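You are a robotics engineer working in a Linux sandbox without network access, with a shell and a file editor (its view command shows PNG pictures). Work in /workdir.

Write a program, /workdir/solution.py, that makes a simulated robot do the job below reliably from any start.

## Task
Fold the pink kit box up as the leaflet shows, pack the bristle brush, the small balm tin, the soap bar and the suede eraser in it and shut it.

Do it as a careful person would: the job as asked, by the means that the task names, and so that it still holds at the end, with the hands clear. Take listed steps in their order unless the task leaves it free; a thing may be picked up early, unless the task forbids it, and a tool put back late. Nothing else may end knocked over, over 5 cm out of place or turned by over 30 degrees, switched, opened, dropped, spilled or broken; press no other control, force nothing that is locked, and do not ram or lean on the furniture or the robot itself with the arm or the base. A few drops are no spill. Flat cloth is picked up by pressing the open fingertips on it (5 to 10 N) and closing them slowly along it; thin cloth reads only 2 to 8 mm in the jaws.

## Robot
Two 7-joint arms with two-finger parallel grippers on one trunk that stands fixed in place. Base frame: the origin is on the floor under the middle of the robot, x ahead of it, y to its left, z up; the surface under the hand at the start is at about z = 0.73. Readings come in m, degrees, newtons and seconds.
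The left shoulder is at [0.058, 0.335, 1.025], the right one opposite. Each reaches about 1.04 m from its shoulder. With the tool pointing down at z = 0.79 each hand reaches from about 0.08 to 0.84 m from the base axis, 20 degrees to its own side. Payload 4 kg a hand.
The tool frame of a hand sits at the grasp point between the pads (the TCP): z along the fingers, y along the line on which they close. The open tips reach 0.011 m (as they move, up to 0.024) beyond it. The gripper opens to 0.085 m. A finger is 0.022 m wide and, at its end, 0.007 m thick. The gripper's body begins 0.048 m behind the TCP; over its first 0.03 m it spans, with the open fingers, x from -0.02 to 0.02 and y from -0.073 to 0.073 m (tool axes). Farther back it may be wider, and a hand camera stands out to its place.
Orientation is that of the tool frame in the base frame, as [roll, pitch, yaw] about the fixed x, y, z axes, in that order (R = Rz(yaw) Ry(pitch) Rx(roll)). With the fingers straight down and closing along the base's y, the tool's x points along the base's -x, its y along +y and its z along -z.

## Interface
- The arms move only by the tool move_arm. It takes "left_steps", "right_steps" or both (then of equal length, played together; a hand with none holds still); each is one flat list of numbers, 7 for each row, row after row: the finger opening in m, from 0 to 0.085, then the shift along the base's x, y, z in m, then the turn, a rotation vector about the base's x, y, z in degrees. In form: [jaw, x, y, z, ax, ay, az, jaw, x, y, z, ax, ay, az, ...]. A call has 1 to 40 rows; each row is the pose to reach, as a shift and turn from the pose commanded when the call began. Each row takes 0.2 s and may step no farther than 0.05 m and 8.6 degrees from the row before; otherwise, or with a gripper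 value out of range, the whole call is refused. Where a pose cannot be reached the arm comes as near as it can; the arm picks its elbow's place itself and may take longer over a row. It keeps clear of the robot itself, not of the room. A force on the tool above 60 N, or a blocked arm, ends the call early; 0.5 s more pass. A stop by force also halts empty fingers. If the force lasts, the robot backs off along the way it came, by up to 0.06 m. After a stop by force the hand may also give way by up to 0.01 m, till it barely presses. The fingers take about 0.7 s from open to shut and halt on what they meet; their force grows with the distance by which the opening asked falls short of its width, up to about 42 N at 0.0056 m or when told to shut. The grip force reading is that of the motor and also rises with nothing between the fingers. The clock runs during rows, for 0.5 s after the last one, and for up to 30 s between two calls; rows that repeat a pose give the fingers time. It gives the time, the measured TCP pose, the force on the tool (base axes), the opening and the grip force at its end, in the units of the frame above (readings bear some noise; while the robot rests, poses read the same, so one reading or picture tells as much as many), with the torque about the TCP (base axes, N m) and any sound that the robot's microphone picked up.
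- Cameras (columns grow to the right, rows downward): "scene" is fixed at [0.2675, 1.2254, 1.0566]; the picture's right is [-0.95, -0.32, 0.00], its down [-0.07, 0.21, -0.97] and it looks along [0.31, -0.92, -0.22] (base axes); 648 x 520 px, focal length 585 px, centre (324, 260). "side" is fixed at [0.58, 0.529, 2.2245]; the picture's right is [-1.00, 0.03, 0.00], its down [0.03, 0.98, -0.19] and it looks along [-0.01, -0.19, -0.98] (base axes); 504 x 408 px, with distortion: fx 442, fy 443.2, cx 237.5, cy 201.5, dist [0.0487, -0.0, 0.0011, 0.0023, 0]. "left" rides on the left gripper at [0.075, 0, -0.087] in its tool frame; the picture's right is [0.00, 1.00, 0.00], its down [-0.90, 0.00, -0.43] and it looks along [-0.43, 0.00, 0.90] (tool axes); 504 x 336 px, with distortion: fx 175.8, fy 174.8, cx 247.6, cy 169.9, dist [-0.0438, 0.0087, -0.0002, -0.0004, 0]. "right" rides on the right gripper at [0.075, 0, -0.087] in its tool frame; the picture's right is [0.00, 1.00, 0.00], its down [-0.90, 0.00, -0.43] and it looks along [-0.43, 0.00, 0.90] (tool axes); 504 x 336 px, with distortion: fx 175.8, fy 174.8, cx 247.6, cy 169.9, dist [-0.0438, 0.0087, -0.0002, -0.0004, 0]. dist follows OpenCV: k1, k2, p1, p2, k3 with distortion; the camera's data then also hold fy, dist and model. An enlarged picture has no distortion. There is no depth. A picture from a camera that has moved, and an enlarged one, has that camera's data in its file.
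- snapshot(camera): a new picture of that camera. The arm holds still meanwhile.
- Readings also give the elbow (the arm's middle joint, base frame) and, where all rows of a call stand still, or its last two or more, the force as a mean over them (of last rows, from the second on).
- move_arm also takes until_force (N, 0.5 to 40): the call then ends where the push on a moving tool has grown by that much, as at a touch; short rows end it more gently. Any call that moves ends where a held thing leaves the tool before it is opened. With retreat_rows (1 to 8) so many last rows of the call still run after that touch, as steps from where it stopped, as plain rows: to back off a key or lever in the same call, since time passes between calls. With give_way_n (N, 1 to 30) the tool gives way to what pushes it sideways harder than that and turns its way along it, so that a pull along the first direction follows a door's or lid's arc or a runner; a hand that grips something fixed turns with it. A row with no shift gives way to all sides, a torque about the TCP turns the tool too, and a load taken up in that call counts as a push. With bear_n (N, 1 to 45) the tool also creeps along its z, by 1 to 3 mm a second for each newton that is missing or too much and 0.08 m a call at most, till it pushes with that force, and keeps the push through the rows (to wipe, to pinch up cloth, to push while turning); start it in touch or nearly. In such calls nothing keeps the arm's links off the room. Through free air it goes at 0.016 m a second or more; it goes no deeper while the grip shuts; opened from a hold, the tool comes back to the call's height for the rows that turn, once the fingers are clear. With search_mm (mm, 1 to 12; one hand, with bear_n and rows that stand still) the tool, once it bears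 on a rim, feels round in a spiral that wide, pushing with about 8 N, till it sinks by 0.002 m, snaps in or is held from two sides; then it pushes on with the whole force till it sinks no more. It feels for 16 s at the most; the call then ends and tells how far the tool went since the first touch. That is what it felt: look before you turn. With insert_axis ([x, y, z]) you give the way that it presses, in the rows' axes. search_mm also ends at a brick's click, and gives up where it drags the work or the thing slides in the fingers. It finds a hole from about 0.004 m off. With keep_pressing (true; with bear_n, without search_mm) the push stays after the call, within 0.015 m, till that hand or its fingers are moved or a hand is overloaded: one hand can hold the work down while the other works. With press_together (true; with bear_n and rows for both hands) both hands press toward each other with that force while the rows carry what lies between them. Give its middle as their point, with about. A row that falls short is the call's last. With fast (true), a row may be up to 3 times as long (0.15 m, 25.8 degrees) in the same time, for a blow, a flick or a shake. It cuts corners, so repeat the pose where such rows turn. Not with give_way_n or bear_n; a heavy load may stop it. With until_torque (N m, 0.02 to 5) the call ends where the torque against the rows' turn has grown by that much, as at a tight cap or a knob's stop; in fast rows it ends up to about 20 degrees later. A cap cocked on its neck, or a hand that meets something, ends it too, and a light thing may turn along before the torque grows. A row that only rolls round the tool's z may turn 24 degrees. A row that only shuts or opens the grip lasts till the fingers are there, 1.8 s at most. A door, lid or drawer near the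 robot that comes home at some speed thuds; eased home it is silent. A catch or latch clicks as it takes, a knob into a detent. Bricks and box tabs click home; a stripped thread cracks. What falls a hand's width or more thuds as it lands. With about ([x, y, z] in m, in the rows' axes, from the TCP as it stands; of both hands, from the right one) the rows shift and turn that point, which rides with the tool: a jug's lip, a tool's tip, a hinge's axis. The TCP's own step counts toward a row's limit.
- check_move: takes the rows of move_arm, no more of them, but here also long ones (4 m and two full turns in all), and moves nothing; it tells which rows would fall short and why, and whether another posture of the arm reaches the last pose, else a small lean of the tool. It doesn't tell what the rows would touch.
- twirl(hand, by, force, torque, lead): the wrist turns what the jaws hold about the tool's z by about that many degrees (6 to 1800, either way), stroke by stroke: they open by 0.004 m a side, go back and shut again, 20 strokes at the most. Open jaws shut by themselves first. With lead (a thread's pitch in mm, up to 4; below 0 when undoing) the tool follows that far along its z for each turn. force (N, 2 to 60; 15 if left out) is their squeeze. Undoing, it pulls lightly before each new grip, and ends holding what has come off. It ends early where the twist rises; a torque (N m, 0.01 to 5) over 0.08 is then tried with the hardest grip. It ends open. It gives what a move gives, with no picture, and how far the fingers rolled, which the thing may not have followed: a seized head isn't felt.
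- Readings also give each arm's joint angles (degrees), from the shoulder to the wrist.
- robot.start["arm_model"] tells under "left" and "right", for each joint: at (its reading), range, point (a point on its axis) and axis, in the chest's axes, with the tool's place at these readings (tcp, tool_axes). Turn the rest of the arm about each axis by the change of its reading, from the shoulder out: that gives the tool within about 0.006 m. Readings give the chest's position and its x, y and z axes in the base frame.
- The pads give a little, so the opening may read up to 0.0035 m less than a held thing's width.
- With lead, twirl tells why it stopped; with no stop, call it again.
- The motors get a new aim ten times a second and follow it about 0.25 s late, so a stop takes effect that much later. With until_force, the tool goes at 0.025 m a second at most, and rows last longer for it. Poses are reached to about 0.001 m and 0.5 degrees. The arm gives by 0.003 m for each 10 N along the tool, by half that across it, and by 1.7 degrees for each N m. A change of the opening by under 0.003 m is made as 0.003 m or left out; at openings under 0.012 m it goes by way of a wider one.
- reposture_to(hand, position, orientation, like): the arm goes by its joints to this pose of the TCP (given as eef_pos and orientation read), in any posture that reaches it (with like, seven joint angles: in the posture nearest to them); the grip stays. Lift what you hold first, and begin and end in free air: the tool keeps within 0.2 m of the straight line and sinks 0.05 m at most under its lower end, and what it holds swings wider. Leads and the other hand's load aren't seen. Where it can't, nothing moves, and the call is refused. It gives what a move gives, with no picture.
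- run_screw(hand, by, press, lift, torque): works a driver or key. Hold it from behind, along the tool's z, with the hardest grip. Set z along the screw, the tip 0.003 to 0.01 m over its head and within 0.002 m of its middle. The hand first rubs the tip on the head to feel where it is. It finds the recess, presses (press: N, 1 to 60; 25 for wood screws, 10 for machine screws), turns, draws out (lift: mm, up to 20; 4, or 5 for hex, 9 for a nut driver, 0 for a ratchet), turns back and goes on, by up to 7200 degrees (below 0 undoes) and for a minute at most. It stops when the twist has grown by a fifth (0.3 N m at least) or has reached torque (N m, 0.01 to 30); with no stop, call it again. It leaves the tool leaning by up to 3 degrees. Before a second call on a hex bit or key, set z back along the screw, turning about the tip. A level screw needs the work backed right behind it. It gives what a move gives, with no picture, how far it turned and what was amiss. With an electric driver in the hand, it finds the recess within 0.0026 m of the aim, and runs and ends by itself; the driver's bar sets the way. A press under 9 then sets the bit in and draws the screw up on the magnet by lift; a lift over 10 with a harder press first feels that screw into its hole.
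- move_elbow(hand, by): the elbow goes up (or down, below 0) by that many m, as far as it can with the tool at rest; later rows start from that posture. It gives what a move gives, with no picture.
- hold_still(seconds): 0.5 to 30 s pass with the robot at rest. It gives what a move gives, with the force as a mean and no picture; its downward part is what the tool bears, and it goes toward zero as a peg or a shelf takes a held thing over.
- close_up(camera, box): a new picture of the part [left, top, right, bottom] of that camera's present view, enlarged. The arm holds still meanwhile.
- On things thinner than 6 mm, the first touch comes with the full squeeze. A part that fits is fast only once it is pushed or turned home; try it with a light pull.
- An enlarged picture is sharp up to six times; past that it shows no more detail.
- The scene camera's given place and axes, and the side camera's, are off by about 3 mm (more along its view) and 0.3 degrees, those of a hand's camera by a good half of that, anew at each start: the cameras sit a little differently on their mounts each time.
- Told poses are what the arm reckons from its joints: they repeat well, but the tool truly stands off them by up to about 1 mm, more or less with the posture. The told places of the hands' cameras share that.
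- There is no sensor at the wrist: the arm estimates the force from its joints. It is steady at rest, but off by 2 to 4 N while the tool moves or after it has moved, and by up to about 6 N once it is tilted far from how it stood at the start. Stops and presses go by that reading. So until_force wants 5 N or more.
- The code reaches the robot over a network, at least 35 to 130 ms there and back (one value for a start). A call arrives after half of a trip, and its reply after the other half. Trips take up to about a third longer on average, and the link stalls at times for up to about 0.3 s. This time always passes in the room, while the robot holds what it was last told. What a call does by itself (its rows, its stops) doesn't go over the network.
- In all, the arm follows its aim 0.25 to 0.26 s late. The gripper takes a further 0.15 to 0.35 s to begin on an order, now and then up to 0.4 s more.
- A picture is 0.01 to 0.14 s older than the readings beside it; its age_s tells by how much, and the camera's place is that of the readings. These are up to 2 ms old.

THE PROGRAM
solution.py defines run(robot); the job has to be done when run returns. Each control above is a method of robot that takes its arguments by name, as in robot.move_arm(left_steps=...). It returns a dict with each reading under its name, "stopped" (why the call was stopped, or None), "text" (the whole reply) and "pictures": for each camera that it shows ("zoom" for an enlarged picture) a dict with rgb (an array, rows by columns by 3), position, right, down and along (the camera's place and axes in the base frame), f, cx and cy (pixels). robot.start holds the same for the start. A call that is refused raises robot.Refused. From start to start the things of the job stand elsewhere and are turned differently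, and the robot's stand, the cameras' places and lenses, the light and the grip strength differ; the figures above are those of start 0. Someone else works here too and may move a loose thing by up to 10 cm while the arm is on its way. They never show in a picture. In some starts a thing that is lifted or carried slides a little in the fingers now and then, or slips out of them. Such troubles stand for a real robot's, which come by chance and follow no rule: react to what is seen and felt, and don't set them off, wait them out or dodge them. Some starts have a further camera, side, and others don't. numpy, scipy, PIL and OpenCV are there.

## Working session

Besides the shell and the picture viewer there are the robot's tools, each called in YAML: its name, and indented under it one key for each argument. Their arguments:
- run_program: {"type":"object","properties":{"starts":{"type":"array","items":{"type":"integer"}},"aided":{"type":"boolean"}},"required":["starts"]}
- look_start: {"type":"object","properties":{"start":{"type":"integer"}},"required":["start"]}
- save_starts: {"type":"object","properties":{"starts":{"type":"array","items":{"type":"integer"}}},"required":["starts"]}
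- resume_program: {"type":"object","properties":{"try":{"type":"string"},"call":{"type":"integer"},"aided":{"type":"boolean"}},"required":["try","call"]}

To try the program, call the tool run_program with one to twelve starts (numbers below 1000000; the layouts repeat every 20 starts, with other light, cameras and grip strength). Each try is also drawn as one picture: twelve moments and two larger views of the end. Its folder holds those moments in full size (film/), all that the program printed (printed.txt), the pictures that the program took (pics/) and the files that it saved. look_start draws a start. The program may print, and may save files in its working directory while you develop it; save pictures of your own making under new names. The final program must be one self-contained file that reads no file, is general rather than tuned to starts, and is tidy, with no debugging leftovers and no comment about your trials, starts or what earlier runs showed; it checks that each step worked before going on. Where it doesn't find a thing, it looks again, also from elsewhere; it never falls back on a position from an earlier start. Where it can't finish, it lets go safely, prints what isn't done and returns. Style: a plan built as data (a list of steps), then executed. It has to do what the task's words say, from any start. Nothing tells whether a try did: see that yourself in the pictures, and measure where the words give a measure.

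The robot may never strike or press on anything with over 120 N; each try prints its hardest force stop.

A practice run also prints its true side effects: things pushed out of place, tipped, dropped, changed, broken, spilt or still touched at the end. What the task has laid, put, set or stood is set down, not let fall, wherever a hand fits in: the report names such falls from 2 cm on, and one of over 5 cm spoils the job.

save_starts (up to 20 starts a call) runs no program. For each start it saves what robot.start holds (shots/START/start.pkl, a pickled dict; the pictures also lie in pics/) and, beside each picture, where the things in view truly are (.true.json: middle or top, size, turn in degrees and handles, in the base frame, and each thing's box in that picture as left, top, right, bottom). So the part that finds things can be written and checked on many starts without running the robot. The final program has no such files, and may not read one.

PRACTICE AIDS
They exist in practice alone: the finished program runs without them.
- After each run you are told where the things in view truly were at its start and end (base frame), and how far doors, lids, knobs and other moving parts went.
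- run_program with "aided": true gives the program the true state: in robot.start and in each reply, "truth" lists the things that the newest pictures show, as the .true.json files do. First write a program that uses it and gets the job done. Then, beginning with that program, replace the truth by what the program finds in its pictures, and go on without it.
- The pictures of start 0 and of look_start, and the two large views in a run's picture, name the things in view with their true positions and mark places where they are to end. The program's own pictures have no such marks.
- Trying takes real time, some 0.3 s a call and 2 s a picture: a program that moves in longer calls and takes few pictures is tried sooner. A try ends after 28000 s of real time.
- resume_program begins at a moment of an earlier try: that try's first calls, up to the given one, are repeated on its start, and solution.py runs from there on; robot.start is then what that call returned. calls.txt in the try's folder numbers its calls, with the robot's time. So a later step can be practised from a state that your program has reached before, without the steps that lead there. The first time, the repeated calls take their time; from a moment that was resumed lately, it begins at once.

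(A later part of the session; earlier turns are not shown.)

run_program:
  starts: [210,211,212,213,214,215,216,217,218,219]

```text
start 210: the program ran to its end; ended at 622 s after 337 calls; force stops 0; side effects: none; picture: runs/085_start210/film.png
truly, at the start (base frame, m): pink kit box middle [0.466, 0.164, 0.731], turned -91.0 degrees; bristle brush middle [0.505, -0.16, 0.749], turned -90.0 degrees; pink kit box inside top [0.467, 0.164, 0.733], turned -91.0 degrees; small balm tin middle [0.43, -0.095, 0.748], turned -90.0 degrees; soap bar middle [0.425, -0.188, 0.748], turned -86.0 degrees; suede eraser middle [0.352, -0.13, 0.747], turned -95.0 degrees; pink kit box back wall middle [0.567, 0.161, 0.731], turned to -0.0 degrees (shut 90.0, open 0.0); pink kit box right back ear middle [0.563, 0.045, 0.731], turned to 0.0 degrees (shut 90.0, open 0.0); pink kit box right side middle [0.463, 0.047, 0.731], turned to 0.0 degrees (shut 90.0, open 0.0); pink kit box lid middle [0.663, 0.159, 0.731], turned to 0.0 degrees (shut 90.0, open 0.0); pink kit box left back ear middle [0.569, 0.277, 0.731], turned to 0.0 degrees (shut 90.0, open 0.0); pink kit box left side middle [0.468, 0.28, 0.731], turned to 0.0 degrees (shut 90.0, open 0.0); pink kit box front wall middle [0.364, 0.166, 0.731], turned to -0.0 degrees (shut 90.0, open 0.0); pink kit box right lid wing middle [0.663, 0.053, 0.731], turned to 0.0 degrees (shut 90.0, open 0.0); pink kit box left lid wing middle [0.669, 0.264, 0.731], turned to 0.0 degrees (shut 90.0, open 0.0); pink kit box wall top middle [0.337, 0.167, 0.731], turned to -0.0 degrees (shut 90.0, open 0.0)
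truly, at the end (base frame, m): pink kit box middle [0.386, 0.166, 0.731], turned -92.0 degrees; bristle brush middle [0.418, 0.198, 0.743], turned -92.0 degrees; pink kit box inside top [0.388, 0.166, 0.733], turned -92.0 degrees; small balm tin middle [0.363, 0.202, 0.742], turned -88.0 degrees; soap bar middle [0.364, 0.128, 0.742], turned -91.0 degrees; suede eraser middle [0.417, 0.12, 0.741], turned -91.0 degrees; pink kit box right lid wing middle [0.386, 0.078, 0.758], turned to 87.8 degrees (shut 90.0, open 0.0); pink kit box left lid wing middle [0.391, 0.254, 0.758], turned to 87.8 degrees (shut 90.0, open 0.0); pink kit box left back ear middle [0.461, 0.228, 0.756], turned to 89.9 degrees (shut 90.0, open 0.0); pink kit box right side middle [0.384, 0.074, 0.756], turned to 89.5 degrees (shut 90.0, open 0.0); pink kit box lid middle [0.391, 0.166, 0.777], turned to 92.4 degrees (shut 90.0, open 0.0); pink kit box left side middle [0.389, 0.258, 0.756], turned to 89.5 degrees (shut 90.0, open 0.0); pink kit box back wall middle [0.463, 0.164, 0.756], turned to 90.2 degrees (shut 90.0, open 0.0); pink kit box wall top middle [0.313, 0.168, 0.781], turned to 87.0 degrees (shut 90.0, open 0.0); pink kit box left front ear middle [0.315, 0.23, 0.756], turned to 89.6 degrees (shut 90.0, open 0.0); pink kit box inner wall middle [0.317, 0.168, 0.757], turned to 92.1 degrees (shut 90.0, open 0.0)
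truly, parts that move: pink kit box back wall turns from 90 (shut) to 0 (open) degrees: -0 at the start, -1.9 to 90.6 on the way, 90.2 at the end; pink kit box right back ear turns from 90 (shut) to 0 (open) degrees: 0 at the start, -4.7 to 172 on the way, 89.8 at the end; pink kit box right side turns from 90 (shut) to 0 (open) degrees: 0 at the start, 0 to 137.3 on the way, 89.5 at the end; pink kit box lid turns from 90 (shut) to 0 (open) degrees: 0 at the start, 0 to 92.4 on the way, 92.4 at the end; pink kit box left back ear turns from 90 (shut) to 0 (open) degrees: 0 at the start, -4.4 to 172 on the way, 89.9 at the end; pink kit box left side turns from 90 (shut) to 0 (open) degrees: 0 at the start, 0 to 137 on the way, 89.5 at the end; pink kit box front wall turns from 90 (shut) to 0 (open) degrees: -0 at the start, -0.1 to 90.7 on the way, 89.4 at the end; pink kit box right lid wing turns from 90 (shut) to 0 (open) degrees: 0 at the start, 0 to 95.8 on the way, 87.8 at the end
The box is folded, packed and shut.

start 211: the program ran to its end; ended at 627 s after 335 calls; force stops 0; side effects: none; picture: runs/085_start211/film.png
truly, at the start (base frame, m): pink kit box middle [0.435, 0.155, 0.731], turned -90.0 degrees; bristle brush middle [0.505, -0.16, 0.749], turned -90.0 degrees; pink kit box inside top [0.437, 0.155, 0.733], turned -90.0 degrees; small balm tin middle [0.43, -0.095, 0.748], turned -90.0 degrees; soap bar middle [0.425, -0.188, 0.748], turned -86.0 degrees; suede eraser middle [0.352, -0.13, 0.747], turned -95.0 degrees; goods board middle [0.43, -0.14, 0.734], turned -90.0 degrees; pink kit box front wall middle [0.334, 0.155, 0.731], turned to -0.0 degrees (shut 90.0, open 0.0); pink kit box left side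 middle [0.435, 0.271, 0.731], turned to 0.0 degrees (shut 90.0, open 0.0); pink kit box back wall middle [0.537, 0.155, 0.731], turned to -0.0 degrees (shut 90.0, open 0.0); pink kit box wall top middle [0.306, 0.155, 0.731], turned to -0.0 degrees (shut 90.0, open 0.0); pink kit box right side middle [0.435, 0.039, 0.731], turned to 0.0 degrees (shut 90.0, open 0.0); pink kit box left front ear middle [0.333, 0.271, 0.731], turned to -0.0 degrees (shut 90.0, open 0.0); pink kit box left back ear middle [0.536, 0.271, 0.731], turned to 0.0 degrees (shut 90.0, open 0.0); pink kit box inner wall middle [0.279, 0.155, 0.731], turned to 0.0 degrees (shut 90.0, open 0.0); pink kit box right front ear middle [0.333, 0.039, 0.731], turned to -0.0 degrees (shut 90.0, open 0.0)
truly, at the end (base frame, m): pink kit box middle [0.35, 0.152, 0.731], turned -91.0 degrees; bristle brush middle [0.381, 0.185, 0.743], turned -90.0 degrees; pink kit box inside top [0.352, 0.152, 0.733], turned -91.0 degrees; small balm tin middle [0.326, 0.189, 0.742], turned -91.0 degrees; soap bar middle [0.33, 0.112, 0.742], turned -90.0 degrees; suede eraser middle [0.382, 0.106, 0.741], turned -91.0 degrees; pink kit box left lid wing middle [0.353, 0.24, 0.758], turned to 87.8 degrees (shut 90.0, open 0.0); pink kit box left back ear middle [0.424, 0.216, 0.756], turned to 89.8 degrees (shut 90.0, open 0.0); pink kit box right lid wing middle [0.351, 0.065, 0.758], turned to 87.8 degrees (shut 90.0, open 0.0); pink kit box right back ear middle [0.422, 0.087, 0.756], turned to 89.8 degrees (shut 90.0, open 0.0); pink kit box left side middle [0.351, 0.244, 0.756], turned to 89.5 degrees (shut 90.0, open 0.0); pink kit box right side middle [0.349, 0.061, 0.756], turned to 89.5 degrees (shut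 90.0, open 0.0); pink kit box lid middle [0.355, 0.152, 0.777], turned to 92.3 degrees (shut 90.0, open 0.0); pink kit box back wall middle [0.426, 0.152, 0.756], turned to 90.3 degrees (shut 90.0, open 0.0); pink kit box wall top middle [0.276, 0.153, 0.781], turned to 87.5 degrees (shut 90.0, open 0.0); pink kit box left front ear middle [0.277, 0.216, 0.756], turned to 89.6 degrees (shut 90.0, open 0.0)
truly, parts that move: pink kit box front wall turns from 90 (shut) to 0 (open) degrees: -0 at the start, -0.1 to 90.7 on the way, 89.4 at the end; pink kit box left side turns from 90 (shut) to 0 (open) degrees: 0 at the start, 0 to 137.3 on the way, 89.5 at the end; pink kit box back wall turns from 90 (shut) to 0 (open) degrees: -0 at the start, -2 to 90.5 on the way, 90.3 at the end; pink kit box wall top turns from 90 (shut) to 0 (open) degrees: -0 at the start, -0 to 88.8 on the way, 87.5 at the end; pink kit box right side turns from 90 (shut) to 0 (open) degrees: 0 at the start, 0 to 137.1 on the way, 89.5 at the end; pink kit box left front ear turns from 90 (shut) to 0 (open) degrees: -0 at the start, -4.8 to 171.8 on the way, 89.6 at the end; pink kit box left back ear turns from 90 (shut) to 0 (open) degrees: 0 at the start, -4.8 to 172 on the way, 89.8 at the end; pink kit box inner wall turns from 90 (shut) to 0 (open) degrees: 0 at the start, 0 to 135.9 on the way, 91.7 at the end
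The box is folded, packed and shut.

start 212: the program ran to its end; ended at 665 s after 354 calls; force stops 0; side effects: none; picture: runs/085_start212/film.png
truly, at the start (base frame, m): pink kit box middle [0.498, 0.112, 0.731], turned -93.0 degrees; bristle brush middle [0.555, -0.21, 0.749], turned -90.0 degrees; pink kit box inside top [0.499, 0.112, 0.733], turned -93.0 degrees; small balm tin middle [0.48, -0.145, 0.748], turned -90.0 degrees; soap bar middle [0.475, -0.238, 0.748], turned -86.0 degrees; suede eraser middle [0.402, -0.18, 0.747], turned -95.0 degrees; pink kit box left side middle [0.504, 0.228, 0.731], turned to 0.0 degrees (shut 90.0, open 0.0); pink kit box left back ear middle [0.605, 0.222, 0.731], turned to 0.0 degrees (shut 90.0, open 0.0); pink kit box left front ear middle [0.402, 0.233, 0.731], turned to -0.0 degrees (shut 90.0, open 0.0); pink kit box back wall middle [0.599, 0.106, 0.731], turned to -0.0 degrees (shut 90.0, open 0.0); pink kit box front wall middle [0.397, 0.117, 0.731], turned to -0.0 degrees (shut 90.0, open 0.0); pink kit box wall top middle [0.369, 0.119, 0.731], turned to -0.0 degrees (shut 90.0, open 0.0); pink kit box inner wall middle [0.341, 0.12, 0.731], turned to 0.0 degrees (shut 90.0, open 0.0); pink kit box left lid wing middle [0.703, 0.207, 0.731], turned to 0.0 degrees (shut 90.0, open 0.0); pink kit box right side middle [0.492, -0.004, 0.731], turned to 0.0 degrees (shut 90.0, open 0.0); goods board middle [0.48, -0.19, 0.734], turned -90.0 degrees
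truly, at the end (base frame, m): pink kit box middle [0.422, 0.111, 0.731], turned -95.0 degrees; bristle brush middle [0.456, 0.142, 0.743], turned -95.0 degrees; pink kit box inside top [0.424, 0.111, 0.733], turned -95.0 degrees; small balm tin middle [0.401, 0.149, 0.742], turned -92.0 degrees; soap bar middle [0.398, 0.074, 0.742], turned -95.0 degrees; suede eraser middle [0.45, 0.062, 0.741], turned -95.0 degrees; pink kit box right lid wing middle [0.418, 0.024, 0.758], turned to 87.8 degrees (shut 90.0, open 0.0); pink kit box left lid wing middle [0.432, 0.198, 0.758], turned to 87.8 degrees (shut 90.0, open 0.0); pink kit box right back ear middle [0.49, 0.041, 0.756], turned to 89.8 degrees (shut 90.0, open 0.0); pink kit box left back ear middle [0.499, 0.169, 0.756], turned to 94.0 degrees (shut 90.0, open 0.0); pink kit box right side middle [0.415, 0.02, 0.756], turned to 89.5 degrees (shut 90.0, open 0.0); pink kit box left side middle [0.43, 0.203, 0.756], turned to 89.7 degrees (shut 90.0, open 0.0); pink kit box lid middle [0.427, 0.111, 0.777], turned to 92.3 degrees (shut 90.0, open 0.0); pink kit box back wall middle [0.499, 0.105, 0.756], turned to 90.3 degrees (shut 90.0, open 0.0); pink kit box wall top middle [0.349, 0.117, 0.781], turned to 86.6 degrees (shut 90.0, open 0.0); pink kit box left front ear middle [0.355, 0.18, 0.756], turned to 89.6 degrees (shut 90.0, open 0.0)
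truly, parts that move: pink kit box left side turns from 90 (shut) to 0 (open) degrees: 0 at the start, 0 to 136.8 on the way, 89.7 at the end; pink kit box left back ear turns from 90 (shut) to 0 (open) degrees: 0 at the start, -4.1 to 172 on the way, 94 at the end; pink kit box left front ear turns from 90 (shut) to 0 (open) degrees: -0 at the start, -4.1 to 171.5 on the way, 89.6 at the end; pink kit box back wall turns from 90 (shut) to 0 (open) degrees: -0 at the start, -3 to 90.6 on the way, 90.3 at the end; pink kit box front wall turns from 90 (shut) to 0 (open) degrees: -0 at the start, -0.1 to 90.7 on the way, 89.4 at the end; pink kit box wall top turns from 90 (shut) to 0 (open) degrees: -0 at the start, -0 to 88.1 on the way, 86.6 at the end; pink kit box inner wall turns from 90 (shut) to 0 (open) degrees: 0 at the start, 0 to 136.8 on the way, 92.5 at the end; pink kit box left lid wing turns from 90 (shut) to 0 (open) degrees: 0 at the start, 0 to 95.8 on the way, 87.8 at the end
pack the soap bar: the soap bar is not in the fingers
The box is folded, packed and shut.

start 213: the program ran to its end; ended at 659 s after 356 calls; force stops 0; side effects: none; picture: runs/085_start213/film.png
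truly, at the start (base frame, m): pink kit box middle [0.452, 0.161, 0.731], turned -92.0 degrees; bristle brush middle [0.505, -0.16, 0.749], turned -90.0 degrees; pink kit box inside top [0.454, 0.161, 0.733], turned -92.0 degrees; small balm tin middle [0.43, -0.095, 0.748], turned -90.0 degrees; soap bar middle [0.425, -0.188, 0.748], turned -86.0 degrees; suede eraser middle [0.352, -0.13, 0.747], turned -95.0 degrees; pink kit box back wall middle [0.553, 0.159, 0.731], turned to -0.0 degrees (shut 90.0, open 0.0); pink kit box left back ear middle [0.556, 0.275, 0.731], turned to 0.0 degrees (shut 90.0, open 0.0); pink kit box left side middle [0.455, 0.278, 0.731], turned to 0.0 degrees (shut 90.0, open 0.0); pink kit box lid middle [0.649, 0.156, 0.731], turned to 0.0 degrees (shut 90.0, open 0.0); pink kit box right back ear middle [0.55, 0.043, 0.731], turned to 0.0 degrees (shut 90.0, open 0.0); pink kit box front wall middle [0.351, 0.164, 0.731], turned to -0.0 degrees (shut 90.0, open 0.0); pink kit box right side middle [0.449, 0.045, 0.731], turned to 0.0 degrees (shut 90.0, open 0.0); pink kit box left lid wing middle [0.655, 0.262, 0.731], turned to 0.0 degrees (shut 90.0, open 0.0); pink kit box left front ear middle [0.353, 0.28, 0.731], turned to -0.0 degrees (shut 90.0, open 0.0); pink kit box wall top middle [0.323, 0.165, 0.731], turned to -0.0 degrees (shut 90.0, open 0.0)
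truly, at the end (base frame, m): pink kit box middle [0.375, 0.161, 0.731], turned -93.0 degrees; bristle brush middle [0.408, 0.194, 0.743], turned -93.0 degrees; pink kit box inside top [0.377, 0.161, 0.733], turned -93.0 degrees; small balm tin middle [0.353, 0.199, 0.742], turned -91.0 degrees; soap bar middle [0.352, 0.121, 0.742], turned -93.0 degrees; suede eraser middle [0.405, 0.114, 0.741], turned -93.0 degrees; pink kit box left lid wing middle [0.382, 0.249, 0.758], turned to 87.8 degrees (shut 90.0, open 0.0); pink kit box left back ear middle [0.452, 0.221, 0.756], turned to 89.8 degrees (shut 90.0, open 0.0); pink kit box right lid wing middle [0.373, 0.073, 0.758], turned to 87.8 degrees (shut 90.0, open 0.0); pink kit box right back ear middle [0.445, 0.093, 0.756], turned to 89.8 degrees (shut 90.0, open 0.0); pink kit box left side middle [0.38, 0.253, 0.756], turned to 89.5 degrees (shut 90.0, open 0.0); pink kit box lid middle [0.38, 0.161, 0.777], turned to 92.3 degrees (shut 90.0, open 0.0); pink kit box right side middle [0.37, 0.069, 0.756], turned to 89.5 degrees (shut 90.0, open 0.0); pink kit box back wall middle [0.451, 0.157, 0.756], turned to 90.3 degrees (shut 90.0, open 0.0); pink kit box wall top middle [0.302, 0.165, 0.781], turned to 86.4 degrees (shut 90.0, open 0.0); pink kit box left front ear middle [0.305, 0.227, 0.756], turned to 89.6 degrees (shut 90.0, open 0.0)
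truly, parts that move: pink kit box back wall turns from 90 (shut) to 0 (open) degrees: -0 at the start, -2.6 to 90.6 on the way, 90.3 at the end; pink kit box left back ear turns from 90 (shut) to 0 (open) degrees: 0 at the start, -5.3 to 172 on the way, 89.8 at the end; pink kit box left side turns from 90 (shut) to 0 (open) degrees: 0 at the start, 0 to 137.6 on the way, 89.5 at the end; pink kit box lid turns from 90 (shut) to 0 (open) degrees: 0 at the start, 0 to 92.4 on the way, 92.3 at the end; pink kit box right back ear turns from 90 (shut) to 0 (open) degrees: 0 at the start, -4.8 to 172 on the way, 89.8 at the end; pink kit box front wall turns from 90 (shut) to 0 (open) degrees: -0 at the start, -0.1 to 90.7 on the way, 89.4 at the end; pink kit box right side turns from 90 (shut) to 0 (open) degrees: 0 at the start, 0 to 137.3 on the way, 89.5 at the end; pink kit box left lid wing turns from 90 (shut) to 0 (open) degrees: 0 at the start, 0 to 95 on the way, 87.8 at the end
pack the soap bar: stopped in row 11 (right hand): the held thing left the tool; the commanded pose is now the measured one
The box is folded, packed and shut.

start 214: the program ran to its end; ended at 654 s after 336 calls; force stops 0; side effects: none; picture: runs/085_start214/film.png
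truly, at the start (base frame, m): pink kit box middle [0.458, 0.115, 0.731], turned -85.0 degrees; bristle brush middle [0.505, -0.21, 0.749], turned -90.0 degrees; pink kit box inside top [0.459, 0.115, 0.733], turned -85.0 degrees; small balm tin middle [0.43, -0.145, 0.748], turned -90.0 degrees; soap bar middle [0.425, -0.238, 0.748], turned -86.0 degrees; suede eraser middle [0.352, -0.18, 0.747], turned -95.0 degrees; goods board middle [0.43, -0.19, 0.734], turned -90.0 degrees; pink kit box back wall middle [0.559, 0.124, 0.731], turned to -0.0 degrees (shut 90.0, open 0.0); pink kit box left back ear middle [0.548, 0.239, 0.731], turned to 0.0 degrees (shut 90.0, open 0.0); pink kit box left side middle [0.448, 0.231, 0.731], turned to 0.0 degrees (shut 90.0, open 0.0); pink kit box lid middle [0.654, 0.131, 0.731], turned to 0.0 degrees (shut 90.0, open 0.0); pink kit box right back ear middle [0.568, 0.008, 0.731], turned to 0.0 degrees (shut 90.0, open 0.0); pink kit box right side middle [0.467, -0.001, 0.731], turned to 0.0 degrees (shut 90.0, open 0.0); pink kit box left lid wing middle [0.649, 0.237, 0.731], turned to 0.0 degrees (shut 90.0, open 0.0); pink kit box front wall middle [0.357, 0.107, 0.731], turned to -0.0 degrees (shut 90.0, open 0.0); pink kit box right lid wing middle [0.666, 0.026, 0.731], turned to 0.0 degrees (shut 90.0, open 0.0)
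truly, at the end (base frame, m): pink kit box middle [0.38, 0.108, 0.731], turned -86.0 degrees; bristle brush middle [0.409, 0.143, 0.743], turned -86.0 degrees; pink kit box inside top [0.382, 0.108, 0.733], turned -86.0 degrees; small balm tin middle [0.354, 0.142, 0.742], turned -92.0 degrees; soap bar middle [0.361, 0.064, 0.742], turned -86.0 degrees; suede eraser middle [0.414, 0.064, 0.741], turned -86.0 degrees; pink kit box right lid wing middle [0.389, 0.021, 0.758], turned to 87.8 degrees (shut 90.0, open 0.0); pink kit box right back ear middle [0.458, 0.049, 0.756], turned to 89.6 degrees (shut 90.0, open 0.0); pink kit box left back ear middle [0.449, 0.177, 0.756], turned to 89.6 degrees (shut 90.0, open 0.0); pink kit box left lid wing middle [0.376, 0.196, 0.758], turned to 87.8 degrees (shut 90.0, open 0.0); pink kit box right side middle [0.387, 0.016, 0.756], turned to 89.5 degrees (shut 90.0, open 0.0); pink kit box left side middle [0.373, 0.199, 0.756], turned to 89.5 degrees (shut 90.0, open 0.0); pink kit box lid middle [0.385, 0.108, 0.777], turned to 92.6 degrees (shut 90.0, open 0.0); pink kit box back wall middle [0.457, 0.114, 0.756], turned to 90.0 degrees (shut 90.0, open 0.0); pink kit box wall top middle [0.307, 0.103, 0.781], turned to 86.3 degrees (shut 90.0, open 0.0); pink kit box right front ear middle [0.311, 0.04, 0.756], turned to 89.6 degrees (shut 90.0, open 0.0)
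truly, parts that move: pink kit box back wall turns from 90 (shut) to 0 (open) degrees: -0 at the start, -1.5 to 90.6 on the way, 90 at the end; pink kit box left back ear turns from 90 (shut) to 0 (open) degrees: 0 at the start, -4.9 to 172 on the way, 89.6 at the end; pink kit box left side turns from 90 (shut) to 0 (open) degrees: 0 at the start, 0 to 137.3 on the way, 89.5 at the end; pink kit box lid turns from 90 (shut) to 0 (open) degrees: 0 at the start, 0 to 92.6 on the way, 92.6 at the end; pink kit box right back ear turns from 90 (shut) to 0 (open) degrees: 0 at the start, -4.9 to 172 on the way, 89.6 at the end; pink kit box right side turns from 90 (shut) to 0 (open) degrees: 0 at the start, 0 to 137.3 on the way, 89.5 at the end; pink kit box left lid wing turns from 90 (shut) to 0 (open) degrees: 0 at the start, 0 to 94.6 on the way, 87.8 at the end; pink kit box front wall turns from 90 (shut) to 0 (open) degrees: -0 at the start, -0.1 to 90.7 on the way, 89.4 at the end
The box is folded, packed and shut.

start 215: the program ran to its end; ended at 726 s after 399 calls; force stops 0; side effects: none; picture: runs/085_start215/film.png
truly, at the start (base frame, m): pink kit box middle [0.439, 0.159, 0.731], turned -92.0 degrees; bristle brush middle [0.505, -0.16, 0.749], turned -90.0 degrees; pink kit box inside top [0.44, 0.159, 0.733], turned -92.0 degrees; small balm tin middle [0.43, -0.095, 0.748], turned -90.0 degrees; soap bar middle [0.425, -0.188, 0.748], turned -86.0 degrees; suede eraser middle [0.352, -0.13, 0.747], turned -95.0 degrees; pink kit box left back ear middle [0.543, 0.272, 0.731], turned to 0.0 degrees (shut 90.0, open 0.0); pink kit box left lid wing middle [0.642, 0.259, 0.731], turned to 0.0 degrees (shut 90.0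, open 0.0); pink kit box left side middle [0.442, 0.276, 0.731], turned to 0.0 degrees (shut 90.0, open 0.0); pink kit box back wall middle [0.54, 0.156, 0.731], turned to -0.0 degrees (shut 90.0, open 0.0); pink kit box lid middle [0.636, 0.153, 0.731], turned to 0.0 degrees (shut 90.0, open 0.0); goods board middle [0.43, -0.14, 0.734], turned -90.0 degrees; pink kit box lid flap middle [0.727, 0.15, 0.731], turned to 0.0 degrees (shut 90.0, open 0.0); pink kit box left front ear middle [0.34, 0.279, 0.731], turned to -0.0 degrees (shut 90.0, open 0.0); pink kit box right back ear middle [0.536, 0.04, 0.731], turned to 0.0 degrees (shut 90.0, open 0.0); leaflet middle [0.745, 0.531, 0.863], turned -90.0 degrees
truly, at the end (base frame, m): pink kit box middle [0.36, 0.16, 0.731], turned -91.0 degrees; bristle brush middle [0.391, 0.195, 0.743], turned -91.0 degrees; pink kit box inside top [0.362, 0.16, 0.733], turned -91.0 degrees; small balm tin middle [0.336, 0.198, 0.742], turned -91.0 degrees; soap bar middle [0.338, 0.12, 0.742], turned -91.0 degrees; suede eraser middle [0.391, 0.115, 0.741], turned -90.0 degrees; pink kit box right lid wing middle [0.36, 0.073, 0.758], turned to 87.8 degrees (shut 90.0, open 0.0); pink kit box left lid wing middle [0.365, 0.248, 0.758], turned to 87.8 degrees (shut 90.0, open 0.0); pink kit box right back ear middle [0.432, 0.094, 0.756], turned to 89.8 degrees (shut 90.0, open 0.0); pink kit box left back ear middle [0.435, 0.223, 0.756], turned to 89.8 degrees (shut 90.0, open 0.0); pink kit box right side middle [0.358, 0.069, 0.756], turned to 89.5 degrees (shut 90.0, open 0.0); pink kit box left side middle [0.362, 0.252, 0.756], turned to 89.5 degrees (shut 90.0, open 0.0); pink kit box lid middle [0.365, 0.16, 0.777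], turned to 92.3 degrees (shut 90.0, open 0.0); pink kit box back wall middle [0.437, 0.158, 0.756], turned to 90.3 degrees (shut 90.0, open 0.0); pink kit box wall top middle [0.287, 0.162, 0.781], turned to 86.8 degrees (shut 90.0, open 0.0); pink kit box right front ear middle [0.285, 0.1, 0.756], turned to 89.6 degrees (shut 90.0, open 0.0)
truly, parts that move: pink kit box left back ear turns from 90 (shut) to 0 (open) degrees: 0 at the start, -4.4 to 172 on the way, 89.8 at the end; pink kit box left lid wing turns from 90 (shut) to 0 (open) degrees: 0 at the start, 0 to 94.3 on the way, 87.8 at the end; pink kit box left side turns from 90 (shut) to 0 (open) degrees: 0 at the start, 0 to 137 on the way, 89.5 at the end; pink kit box back wall turns from 90 (shut) to 0 (open) degrees: -0 at the start, -1.6 to 90.6 on the way, 90.3 at the end; pink kit box lid turns from 90 (shut) to 0 (open) degrees: 0 at the start, 0 to 92.3 on the way, 92.3 at the end; pink kit box lid flap turns from 90 (shut) to 0 (open) degrees: 0 at the start, -14.1 to 172 on the way, 91.2 at the end; pink kit box left front ear turns from 90 (shut) to 0 (open) degrees: -0 at the start, -4.4 to 171.7 on the way, 89.6 at the end; pink kit box right back ear turns from 90 (shut) to 0 (open) degrees: 0 at the start, -4.6 to 172 on the way, 89.8 at the end
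pack the bristle brush: the bristle brush is not in the fingers
pack the bristle brush: a finger met something at the bristle brush
pack the bristle brush: the bristle brush is not in its place
pack the bristle brush: a finger met something at the bristle brush
pack the bristle brush: a finger met something at the bristle brush
pack the bristle brush: the bristle brush is not in its place
pack the bristle brush: a finger met something at the bristle brush
The box is folded, packed and shut.

start 216: the program ran to its end; ended at 646 s after 342 calls; force stops 0; side effects: none; picture: runs/085_start216/film.png
truly, at the start (base frame, m): pink kit box middle [0.435, 0.155, 0.731], turned -90.0 degrees; bristle brush middle [0.505, -0.16, 0.749], turned -90.0 degrees; pink kit box inside top [0.437, 0.155, 0.733], turned -90.0 degrees; small balm tin middle [0.43, -0.095, 0.748], turned -90.0 degrees; soap bar middle [0.425, -0.188, 0.748], turned -86.0 degrees; suede eraser middle [0.352, -0.13, 0.747], turned -95.0 degrees; pink kit box left back ear middle [0.536, 0.271, 0.731], turned to 0.0 degrees (shut 90.0, open 0.0); pink kit box left side middle [0.435, 0.271, 0.731], turned to 0.0 degrees (shut 90.0, open 0.0); pink kit box back wall middle [0.537, 0.155, 0.731], turned to -0.0 degrees (shut 90.0, open 0.0); goods board middle [0.43, -0.14, 0.734], turned -90.0 degrees; pink kit box left lid wing middle [0.636, 0.261, 0.731], turned to 0.0 degrees (shut 90.0, open 0.0); pink kit box lid middle [0.633, 0.155, 0.731], turned to 0.0 degrees (shut 90.0, open 0.0); pink kit box left front ear middle [0.333, 0.271, 0.731], turned to -0.0 degrees (shut 90.0, open 0.0); pink kit box front wall middle [0.334, 0.155, 0.731], turned to -0.0 degrees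 (shut 90.0, open 0.0); pink kit box right back ear middle [0.536, 0.039, 0.731], turned to 0.0 degrees (shut 90.0, open 0.0); pink kit box right side middle [0.435, 0.039, 0.731], turned to 0.0 degrees (shut 90.0, open 0.0)
truly, at the end (base frame, m): pink kit box middle [0.355, 0.154, 0.731], turned -90.0 degrees; bristle brush middle [0.388, 0.187, 0.743], turned -91.0 degrees; pink kit box inside top [0.357, 0.154, 0.733], turned -90.0 degrees; small balm tin middle [0.332, 0.192, 0.742], turned -91.0 degrees; soap bar middle [0.335, 0.115, 0.742], turned -90.0 degrees; suede eraser middle [0.388, 0.108, 0.741], turned -90.0 degrees; pink kit box right lid wing middle [0.358, 0.066, 0.758], turned to 87.8 degrees (shut 90.0, open 0.0); pink kit box left lid wing middle [0.359, 0.241, 0.758], turned to 87.8 degrees (shut 90.0, open 0.0); pink kit box left back ear middle [0.429, 0.217, 0.756], turned to 89.6 degrees (shut 90.0, open 0.0); pink kit box right back ear middle [0.429, 0.089, 0.756], turned to 89.6 degrees (shut 90.0, open 0.0); pink kit box right side middle [0.355, 0.062, 0.756], turned to 89.5 degrees (shut 90.0, open 0.0); pink kit box left side middle [0.356, 0.245, 0.756], turned to 89.5 degrees (shut 90.0, open 0.0); pink kit box lid middle [0.361, 0.154, 0.777], turned to 92.8 degrees (shut 90.0, open 0.0); pink kit box back wall middle [0.432, 0.153, 0.756], turned to 89.8 degrees (shut 90.0, open 0.0); pink kit box wall top middle [0.282, 0.154, 0.781], turned to 86.6 degrees (shut 90.0, open 0.0); pink kit box right front ear middle [0.282, 0.091, 0.756], turned to 89.6 degrees (shut 90.0, open 0.0)
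truly, parts that move: pink kit box left back ear turns from 90 (shut) to 0 (open) degrees: 0 at the start, -4.2 to 172 on the way, 89.6 at the end; pink kit box left side turns from 90 (shut) to 0 (open) degrees: 0 at the start, 0 to 137 on the way, 89.5 at the end; pink kit box back wall turns from 90 (shut) to 0 (open) degrees: -0 at the start, -2.1 to 90.6 on the way, 89.8 at the end; pink kit box left lid wing turns from 90 (shut) to 0 (open) degrees: 0 at the start, 0 to 94.4 on the way, 87.8 at the end; pink kit box lid turns from 90 (shut) to 0 (open) degrees: 0 at the start, 0 to 92.9 on the way, 92.8 at the end; pink kit box left front ear turns from 90 (shut) to 0 (open) degrees: -0 at the start, -4.3 to 172 on the way, 89.6 at the end; pink kit box front wall turns from 90 (shut) to 0 (open) degrees: -0 at the start, -0.1 to 90.7 on the way, 89.4 at the end; pink kit box right back ear turns from 90 (shut) to 0 (open) degrees: 0 at the start, -4 to 172 on the way, 89.6 at the end
The box is folded, packed and shut.

start 217: the program ran to its end; ended at 625 s after 337 calls; force stops 0; side effects: none; picture: runs/085_start217/film.png
truly, at the start (base frame, m): pink kit box middle [0.435, 0.155, 0.731], turned -90.0 degrees; bristle brush middle [0.505, -0.16, 0.749], turned -90.0 degrees; pink kit box inside top [0.437, 0.155, 0.733], turned -90.0 degrees; small balm tin middle [0.43, -0.095, 0.748], turned -90.0 degrees; soap bar middle [0.425, -0.188, 0.748], turned -86.0 degrees; suede eraser middle [0.352, -0.13, 0.747], turned -95.0 degrees; goods board middle [0.43, -0.14, 0.734], turned -90.0 degrees; pink kit box back wall middle [0.537, 0.155, 0.731], turned to -0.0 degrees (shut 90.0, open 0.0); pink kit box right side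 middle [0.435, 0.039, 0.731], turned to 0.0 degrees (shut 90.0, open 0.0); pink kit box front wall middle [0.334, 0.155, 0.731], turned to -0.0 degrees (shut 90.0, open 0.0); pink kit box left side middle [0.435, 0.271, 0.731], turned to 0.0 degrees (shut 90.0, open 0.0); pink kit box wall top middle [0.306, 0.155, 0.731], turned to -0.0 degrees (shut 90.0, open 0.0); pink kit box right back ear middle [0.536, 0.039, 0.731], turned to 0.0 degrees (shut 90.0, open 0.0); pink kit box right front ear middle [0.333, 0.039, 0.731], turned to -0.0 degrees (shut 90.0, open 0.0); pink kit box inner wall middle [0.279, 0.155, 0.731], turned to 0.0 degrees (shut 90.0, open 0.0); pink kit box left back ear middle [0.536, 0.271, 0.731], turned to 0.0 degrees (shut 90.0, open 0.0)
truly, at the end (base frame, m): pink kit box middle [0.354, 0.157, 0.731], turned -92.0 degrees; bristle brush middle [0.385, 0.19, 0.743], turned -93.0 degrees; pink kit box inside top [0.355, 0.157, 0.733], turned -92.0 degrees; small balm tin middle [0.332, 0.196, 0.742], turned -91.0 degrees; soap bar middle [0.33, 0.117, 0.742], turned -93.0 degrees; suede eraser middle [0.383, 0.112, 0.741], turned -93.0 degrees; pink kit box left lid wing middle [0.359, 0.245, 0.758], turned to 87.8 degrees (shut 90.0, open 0.0); pink kit box left back ear middle [0.429, 0.219, 0.756], turned to 91.0 degrees (shut 90.0, open 0.0); pink kit box right lid wing middle [0.353, 0.07, 0.758], turned to 87.8 degrees (shut 90.0, open 0.0); pink kit box right back ear middle [0.424, 0.091, 0.756], turned to 90.5 degrees (shut 90.0, open 0.0); pink kit box left side middle [0.357, 0.249, 0.756], turned to 89.5 degrees (shut 90.0, open 0.0); pink kit box lid middle [0.358, 0.157, 0.777], turned to 92.3 degrees (shut 90.0, open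 0.0); pink kit box right side middle [0.35, 0.066, 0.756], turned to 89.5 degrees (shut 90.0, open 0.0); pink kit box back wall middle [0.43, 0.155, 0.756], turned to 90.3 degrees (shut 90.0, open 0.0); pink kit box wall top middle [0.28, 0.16, 0.781], turned to 86.0 degrees (shut 90.0, open 0.0); pink kit box left front ear middle [0.283, 0.222, 0.756], turned to 89.6 degrees (shut 90.0, open 0.0)
truly, parts that move: pink kit box back wall turns from 90 (shut) to 0 (open) degrees: -0 at the start, -2.5 to 90.6 on the way, 90.3 at the end; pink kit box right side turns from 90 (shut) to 0 (open) degrees: 0 at the start, 0 to 137 on the way, 89.5 at the end; pink kit box front wall turns from 90 (shut) to 0 (open) degrees: -0 at the start, -0.1 to 90.7 on the way, 89.4 at the end; pink kit box left side turns from 90 (shut) to 0 (open) degrees: 0 at the start, 0 to 137 on the way, 89.5 at the end; pink kit box wall top turns from 90 (shut) to 0 (open) degrees: -0 at the start, -0 to 87.4 on the way, 86 at the end; pink kit box right back ear turns from 90 (shut) to 0 (open) degrees: 0 at the start, -4.3 to 172 on the way, 90.5 at the end; pink kit box right front ear turns from 90 (shut) to 0 (open) degrees: -0 at the start, -4.4 to 172 on the way, 89.6 at the end; pink kit box inner wall turns from 90 (shut) to 0 (open) degrees: 0 at the start, 0 to 136.8 on the way, 93.2 at the end
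The box is folded, packed and shut.

start 218: the program ran to its end; ended at 622 s after 338 calls; force stops 0; side effects: none; picture: runs/085_start218/film.png
truly, at the start (base frame, m): pink kit box middle [0.456, 0.162, 0.731], turned -94.0 degrees; bristle brush middle [0.505, -0.16, 0.749], turned -90.0 degrees; pink kit box inside top [0.457, 0.162, 0.733], turned -94.0 degrees; small balm tin middle [0.43, -0.095, 0.748], turned -90.0 degrees; soap bar middle [0.425, -0.188, 0.748], turned -86.0 degrees; suede eraser middle [0.352, -0.13, 0.747], turned -95.0 degrees; pink kit box back wall middle [0.557, 0.155, 0.731], turned to -0.0 degrees (shut 90.0, open 0.0); pink kit box right back ear middle [0.548, 0.039, 0.731], turned to 0.0 degrees (shut 90.0, open 0.0); pink kit box left back ear middle [0.564, 0.27, 0.731], turned to 0.0 degrees (shut 90.0, open 0.0); pink kit box right side middle [0.447, 0.046, 0.731], turned to 0.0 degrees (shut 90.0, open 0.0); pink kit box lid middle [0.652, 0.148, 0.731], turned to 0.0 degrees (shut 90.0, open 0.0); pink kit box left side middle [0.464, 0.278, 0.731], turned to 0.0 degrees (shut 90.0, open 0.0); goods board middle [0.43, -0.14, 0.734], turned -90.0 degrees; pink kit box front wall middle [0.355, 0.169, 0.731], turned to -0.0 degrees (shut 90.0, open 0.0); pink kit box right lid wing middle [0.648, 0.042, 0.731], turned to 0.0 degrees (shut 90.0, open 0.0); pink kit box left lid wing middle [0.663, 0.253, 0.731], turned to 0.0 degrees (shut 90.0, open 0.0)
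truly, at the end (base frame, m): pink kit box middle [0.372, 0.172, 0.731], turned -94.0 degrees; bristle brush middle [0.406, 0.202, 0.743], turned -94.0 degrees; pink kit box inside top [0.374, 0.171, 0.733], turned -94.0 degrees; small balm tin middle [0.351, 0.21, 0.742], turned -89.0 degrees; soap bar middle [0.348, 0.132, 0.742], turned -94.0 degrees; suede eraser middle [0.401, 0.125, 0.741], turned -94.0 degrees; pink kit box left lid wing middle [0.382, 0.259, 0.758], turned to 87.8 degrees (shut 90.0, open 0.0); pink kit box left back ear middle [0.45, 0.231, 0.756], turned to 89.6 degrees (shut 90.0, open 0.0); pink kit box right lid wing middle [0.369, 0.084, 0.758], turned to 87.8 degrees (shut 90.0, open 0.0); pink kit box right back ear middle [0.441, 0.102, 0.756], turned to 89.6 degrees (shut 90.0, open 0.0); pink kit box left side middle [0.379, 0.263, 0.756], turned to 89.5 degrees (shut 90.0, open 0.0); pink kit box lid middle [0.378, 0.171, 0.777], turned to 92.8 degrees (shut 90.0, open 0.0); pink kit box right side middle [0.366, 0.08, 0.756], turned to 89.5 degrees (shut 90.0, open 0.0); pink kit box back wall middle [0.449, 0.166, 0.756], turned to 89.8 degrees (shut 90.0, open 0.0); pink kit box wall top middle [0.299, 0.177, 0.781], turned to 85.6 degrees (shut 90.0, open 0.0); pink kit box left front ear middle [0.304, 0.239, 0.756], turned to 89.6 degrees (shut 90.0, open 0.0)
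truly, parts that move: pink kit box back wall turns from 90 (shut) to 0 (open) degrees: -0 at the start, -2 to 90.5 on the way, 89.8 at the end; pink kit box right back ear turns from 90 (shut) to 0 (open) degrees: 0 at the start, -5.4 to 172 on the way, 89.6 at the end; pink kit box left back ear turns from 90 (shut) to 0 (open) degrees: 0 at the start, -4.1 to 172 on the way, 89.6 at the end; pink kit box right side turns from 90 (shut) to 0 (open) degrees: 0 at the start, 0 to 137.6 on the way, 89.5 at the end; pink kit box lid turns from 90 (shut) to 0 (open) degrees: 0 at the start, 0 to 92.9 on the way, 92.8 at the end; pink kit box left side turns from 90 (shut) to 0 (open) degrees: 0 at the start, 0 to 136.8 on the way, 89.5 at the end; pink kit box front wall turns from 90 (shut) to 0 (open) degrees: -0 at the start, -0.1 to 90.7 on the way, 89.4 at the end; pink kit box right lid wing turns from 90 (shut) to 0 (open) degrees: 0 at the start, 0 to 94.8 on the way, 87.8 at the end
The box is folded, packed and shut.

start 219: the program ran to its end; ended at 636 s after 339 calls; force stops 0; side effects: none; picture: runs/085_start219/film.png
truly, at the start (base frame, m): pink kit box middle [0.435, 0.155, 0.731], turned -90.0 degrees; bristle brush middle [0.505, -0.16, 0.749], turned -90.0 degrees; pink kit box inside top [0.437, 0.155, 0.733], turned -90.0 degrees; small balm tin middle [0.43, -0.095, 0.748], turned -90.0 degrees; soap bar middle [0.425, -0.188, 0.748], turned -86.0 degrees; suede eraser middle [0.352, -0.13, 0.747], turned -95.0 degrees; pink kit box back wall middle [0.537, 0.155, 0.731], turned to -0.0 degrees (shut 90.0, open 0.0); pink kit box left back ear middle [0.536, 0.271, 0.731], turned to 0.0 degrees (shut 90.0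, open 0.0); pink kit box left side middle [0.435, 0.271, 0.731], turned to 0.0 degrees (shut 90.0, open 0.0); pink kit box lid middle [0.633, 0.155, 0.731], turned to 0.0 degrees (shut 90.0, open 0.0); pink kit box right back ear middle [0.536, 0.039, 0.731], turned to 0.0 degrees (shut 90.0, open 0.0); pink kit box left lid wing middle [0.636, 0.261, 0.731], turned to 0.0 degrees (shut 90.0, open 0.0); pink kit box right side middle [0.435, 0.039, 0.731], turned to 0.0 degrees (shut 90.0, open 0.0); pink kit box right lid wing middle [0.636, 0.05, 0.731], turned to 0.0 degrees (shut 90.0, open 0.0); pink kit box front wall middle [0.334, 0.155, 0.731], turned to -0.0 degrees (shut 90.0, open 0.0); pink kit box left front ear middle [0.333, 0.271, 0.731], turned to -0.0 degrees (shut 90.0, open 0.0)
truly, at the end (base frame, m): pink kit box middle [0.351, 0.157, 0.731], turned -91.0 degrees; bristle brush middle [0.382, 0.19, 0.743], turned -92.0 degrees; pink kit box inside top [0.353, 0.157, 0.733], turned -91.0 degrees; small balm tin middle [0.329, 0.195, 0.742], turned -91.0 degrees; soap bar middle [0.329, 0.117, 0.742], turned -92.0 degrees; suede eraser middle [0.381, 0.111, 0.741], turned -92.0 degrees; pink kit box right lid wing middle [0.352, 0.069, 0.758], turned to 87.8 degrees (shut 90.0, open 0.0); pink kit box left lid wing middle [0.356, 0.244, 0.758], turned to 87.8 degrees (shut 90.0, open 0.0); pink kit box right back ear middle [0.423, 0.091, 0.756], turned to 89.8 degrees (shut 90.0, open 0.0); pink kit box left back ear middle [0.426, 0.219, 0.756], turned to 89.8 degrees (shut 90.0, open 0.0); pink kit box right side middle [0.349, 0.065, 0.756], turned to 89.5 degrees (shut 90.0, open 0.0); pink kit box left side middle [0.354, 0.248, 0.756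], turned to 89.5 degrees (shut 90.0, open 0.0); pink kit box lid middle [0.356, 0.157, 0.777], turned to 92.3 degrees (shut 90.0, open 0.0); pink kit box back wall middle [0.428, 0.155, 0.756], turned to 90.3 degrees (shut 90.0, open 0.0); pink kit box wall top middle [0.278, 0.159, 0.781], turned to 86.0 degrees (shut 90.0, open 0.0); pink kit box right front ear middle [0.276, 0.096, 0.756], turned to 89.6 degrees (shut 90.0, open 0.0)
truly, parts that move: pink kit box back wall turns from 90 (shut) to 0 (open) degrees: -0 at the start, -1.9 to 90.6 on the way, 90.3 at the end; pink kit box left back ear turns from 90 (shut) to 0 (open) degrees: 0 at the start, -4 to 172 on the way, 89.8 at the end; pink kit box left side turns from 90 (shut) to 0 (open) degrees: 0 at the start, 0 to 136.9 on the way, 89.5 at the end; pink kit box lid turns from 90 (shut) to 0 (open) degrees: 0 at the start, 0 to 92.3 on the way, 92.3 at the end; pink kit box right back ear turns from 90 (shut) to 0 (open) degrees: 0 at the start, -4.7 to 172 on the way, 89.8 at the end; pink kit box left lid wing turns from 90 (shut) to 0 (open) degrees: 0 at the start, 0 to 94.9 on the way, 87.8 at the end; pink kit box right side turns from 90 (shut) to 0 (open) degrees: 0 at the start, 0 to 137.2 on the way, 89.5 at the end; pink kit box right lid wing turns from 90 (shut) to 0 (open) degrees: 0 at the start, 0 to 95.8 on the way, 87.8 at the end
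The box is folded, packed and shut.
```

```bash
cd /workdir && ls runs/085_start215 runs/085_start215/pics | head -120 | tr '\n' ' '; echo; grep -n "" runs/085_start215/calls.txt | sed -n 215,320p | cut -c1-170
```

```text
runs/085_start215: calls.txt film film.png pics printed.txt solution.py  runs/085_start215/pics: 000_left.json 000_left.png 000_right.json 000_right.png 000_scene.json 000_scene.png 000_side.json 000_side.png 003_left.json 003_left.png 004_right.json 004_right.png 007_left.json 007_left.png 008_right.json 008_right.png 010_left.json 010_left.png 011_right.json 011_right.png 029_left.json 029_left.png 030_right.json 030_right.png 049_left.json 049_left.png 050_right.json 050_right.png 072_left.json 072_left.png 073_right.json 073_right.png 095_left.json 095_left.png 096_right.json 096_right.png 116_left.json 116_left.png 117_right.json 117_right.png 145_left.json 145_left.png 146_right.json 146_right.png 152_left.json 152_left.png 153_right.json 153_right.png 155_left.json 155_left.png 156_right.json 156_right.png 174_left.json 174_left.png 175_right.json 175_right.png 191_left.json 191_left.png 192_right.json 192_right.png 208_left.json 208_left.png 209_right.json 209_right.png 229_left.json 229_left.png 230_right.json 230_right.png 251_left.json 251_left.png 252_right.json 252_right.png 269_left.json 269_left.png 270_right.json 270_right.png 272_right.json 272_right.png 274_right.json 274_right.png 282_left.json 282_left.png 283_right.json 283_right.png 286_right.json 286_right.png 288_right.json 288_right.png 294_left.json 294_left.png 295_right.json 295_right.png 297_right.json 297_right.png 299_right.json 299_right.png 301_right.json 301_right.png 308_left.json 308_left.png 309_right.json 309_right.png 311_right.json 311_right.png 313_right.json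 313_right.png 320_left.json 320_left.png 321_right.json 321_right.png 323_right.json 
215:215 398.4 s move_arm
216:216 399.9 s move_arm
217:217 403.7 s move_arm
218:218 404.9 s move_arm
219:219 405.9 s move_arm
220:220 406.6 s move_arm
221:221 407.4 s move_arm
222:222 408.6 s move_arm
223:223 410.2 s move_arm
224:224 413.8 s move_arm
225:225 416.2 s move_arm
226:226 418.4 s move_arm
227:227 420.5 s move_arm
228:228 425.4 s move_arm
229:229 425.5 s snapshot
230:230 425.6 s snapshot
231:231 429.1 s move_arm
232:232 429.2 s snapshot
233:233 430.9 s move_arm
234:234 430.9 s snapshot
235:235 432.2 s move_arm
236:236 435.9 s move_arm
237:237 437.9 s move_arm
238:238 439.5 s move_arm
239:239 440.9 s move_arm
240:240 444.0 s move_arm
241:241 446.4 s move_arm
242:242 446.5 s snapshot
243:243 446.6 s snapshot
244:244 448.9 s move_arm
245:245 449.0 s snapshot
246:246 450.6 s move_arm
247:247 450.6 s snapshot
248:248 451.8 s move_arm
249:249 454.7 s move_arm
250:250 456.1 s move_arm
251:251 459.6 s move_arm
252:252 461.8 s move_arm
253:253 461.8 s snapshot
254:254 461.9 s snapshot
255:255 465.9 s move_arm
256:256 466.0 s snapshot
257:257 469.5 s move_arm
258:258 469.6 s snapshot
259:259 471.2 s move_arm
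260:260 471.3 s snapshot
261:261 472.9 s move_arm
262:262 476.1 s move_arm
263:263 477.5 s move_arm
264:264 480.3 s move_arm
265:265 482.3 s move_arm
266:266 482.4 s snapshot
267:267 482.5 s snapshot
268:268 484.8 s move_arm
269:269 484.9 s snapshot
270:270 487.1 s move_arm
271:271 487.1 s snapshot
272:272 488.3 s move_arm
273:273 491.6 s move_arm
274:274 493.0 s move_arm
275:275 495.9 s move_arm
276:276 498.6 s move_arm
277:277 498.7 s snapshot
278:278 498.8 s snapshot
279:279 502.8 s move_arm
280:280 502.8 s snapshot
281:281 506.3 s move_arm
282:282 506.4 s snapshot
283:283 507.9 s move_arm
284:284 508.1 s snapshot
285:285 509.2 s move_arm
286:286 512.4 s move_arm
287:287 513.8 s move_arm
288:288 516.7 s move_arm
289:289 518.7 s move_arm
290:290 518.8 s snapshot
291:291 518.9 s snapshot
292:292 521.4 s move_arm
293:293 521.4 s snapshot
294:294 523.0 s move_arm
295:295 523.1 s snapshot
296:296 524.4 s move_arm
297:297 528.0 s move_arm
298:298 530.3 s move_arm
299:299 533.5 s move_arm
300:300 537.2 s move_arm
301:301 539.4 s move_arm
302:302 541.6 s move_arm
303:303 541.7 s snapshot
304:304 541.8 s snapshot
305:305 545.8 s move_arm
306:306 545.9 s snapshot
307:307 549.3 s move_arm
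308:308 549.4 s snapshot
309:309 552.6 s move_arm
310:310 552.7 s snapshot
311:311 553.9 s move_arm
312:312 557.6 s move_arm
313:313 559.4 s move_arm
314:314 562.4 s move_arm
315:315 566.2 s move_arm
316:316 568.4 s move_arm
317:317 572.5 s move_arm
318:318 572.6 s snapshot
319:319 572.7 s snapshot
320:320 576.7 s move_arm
```

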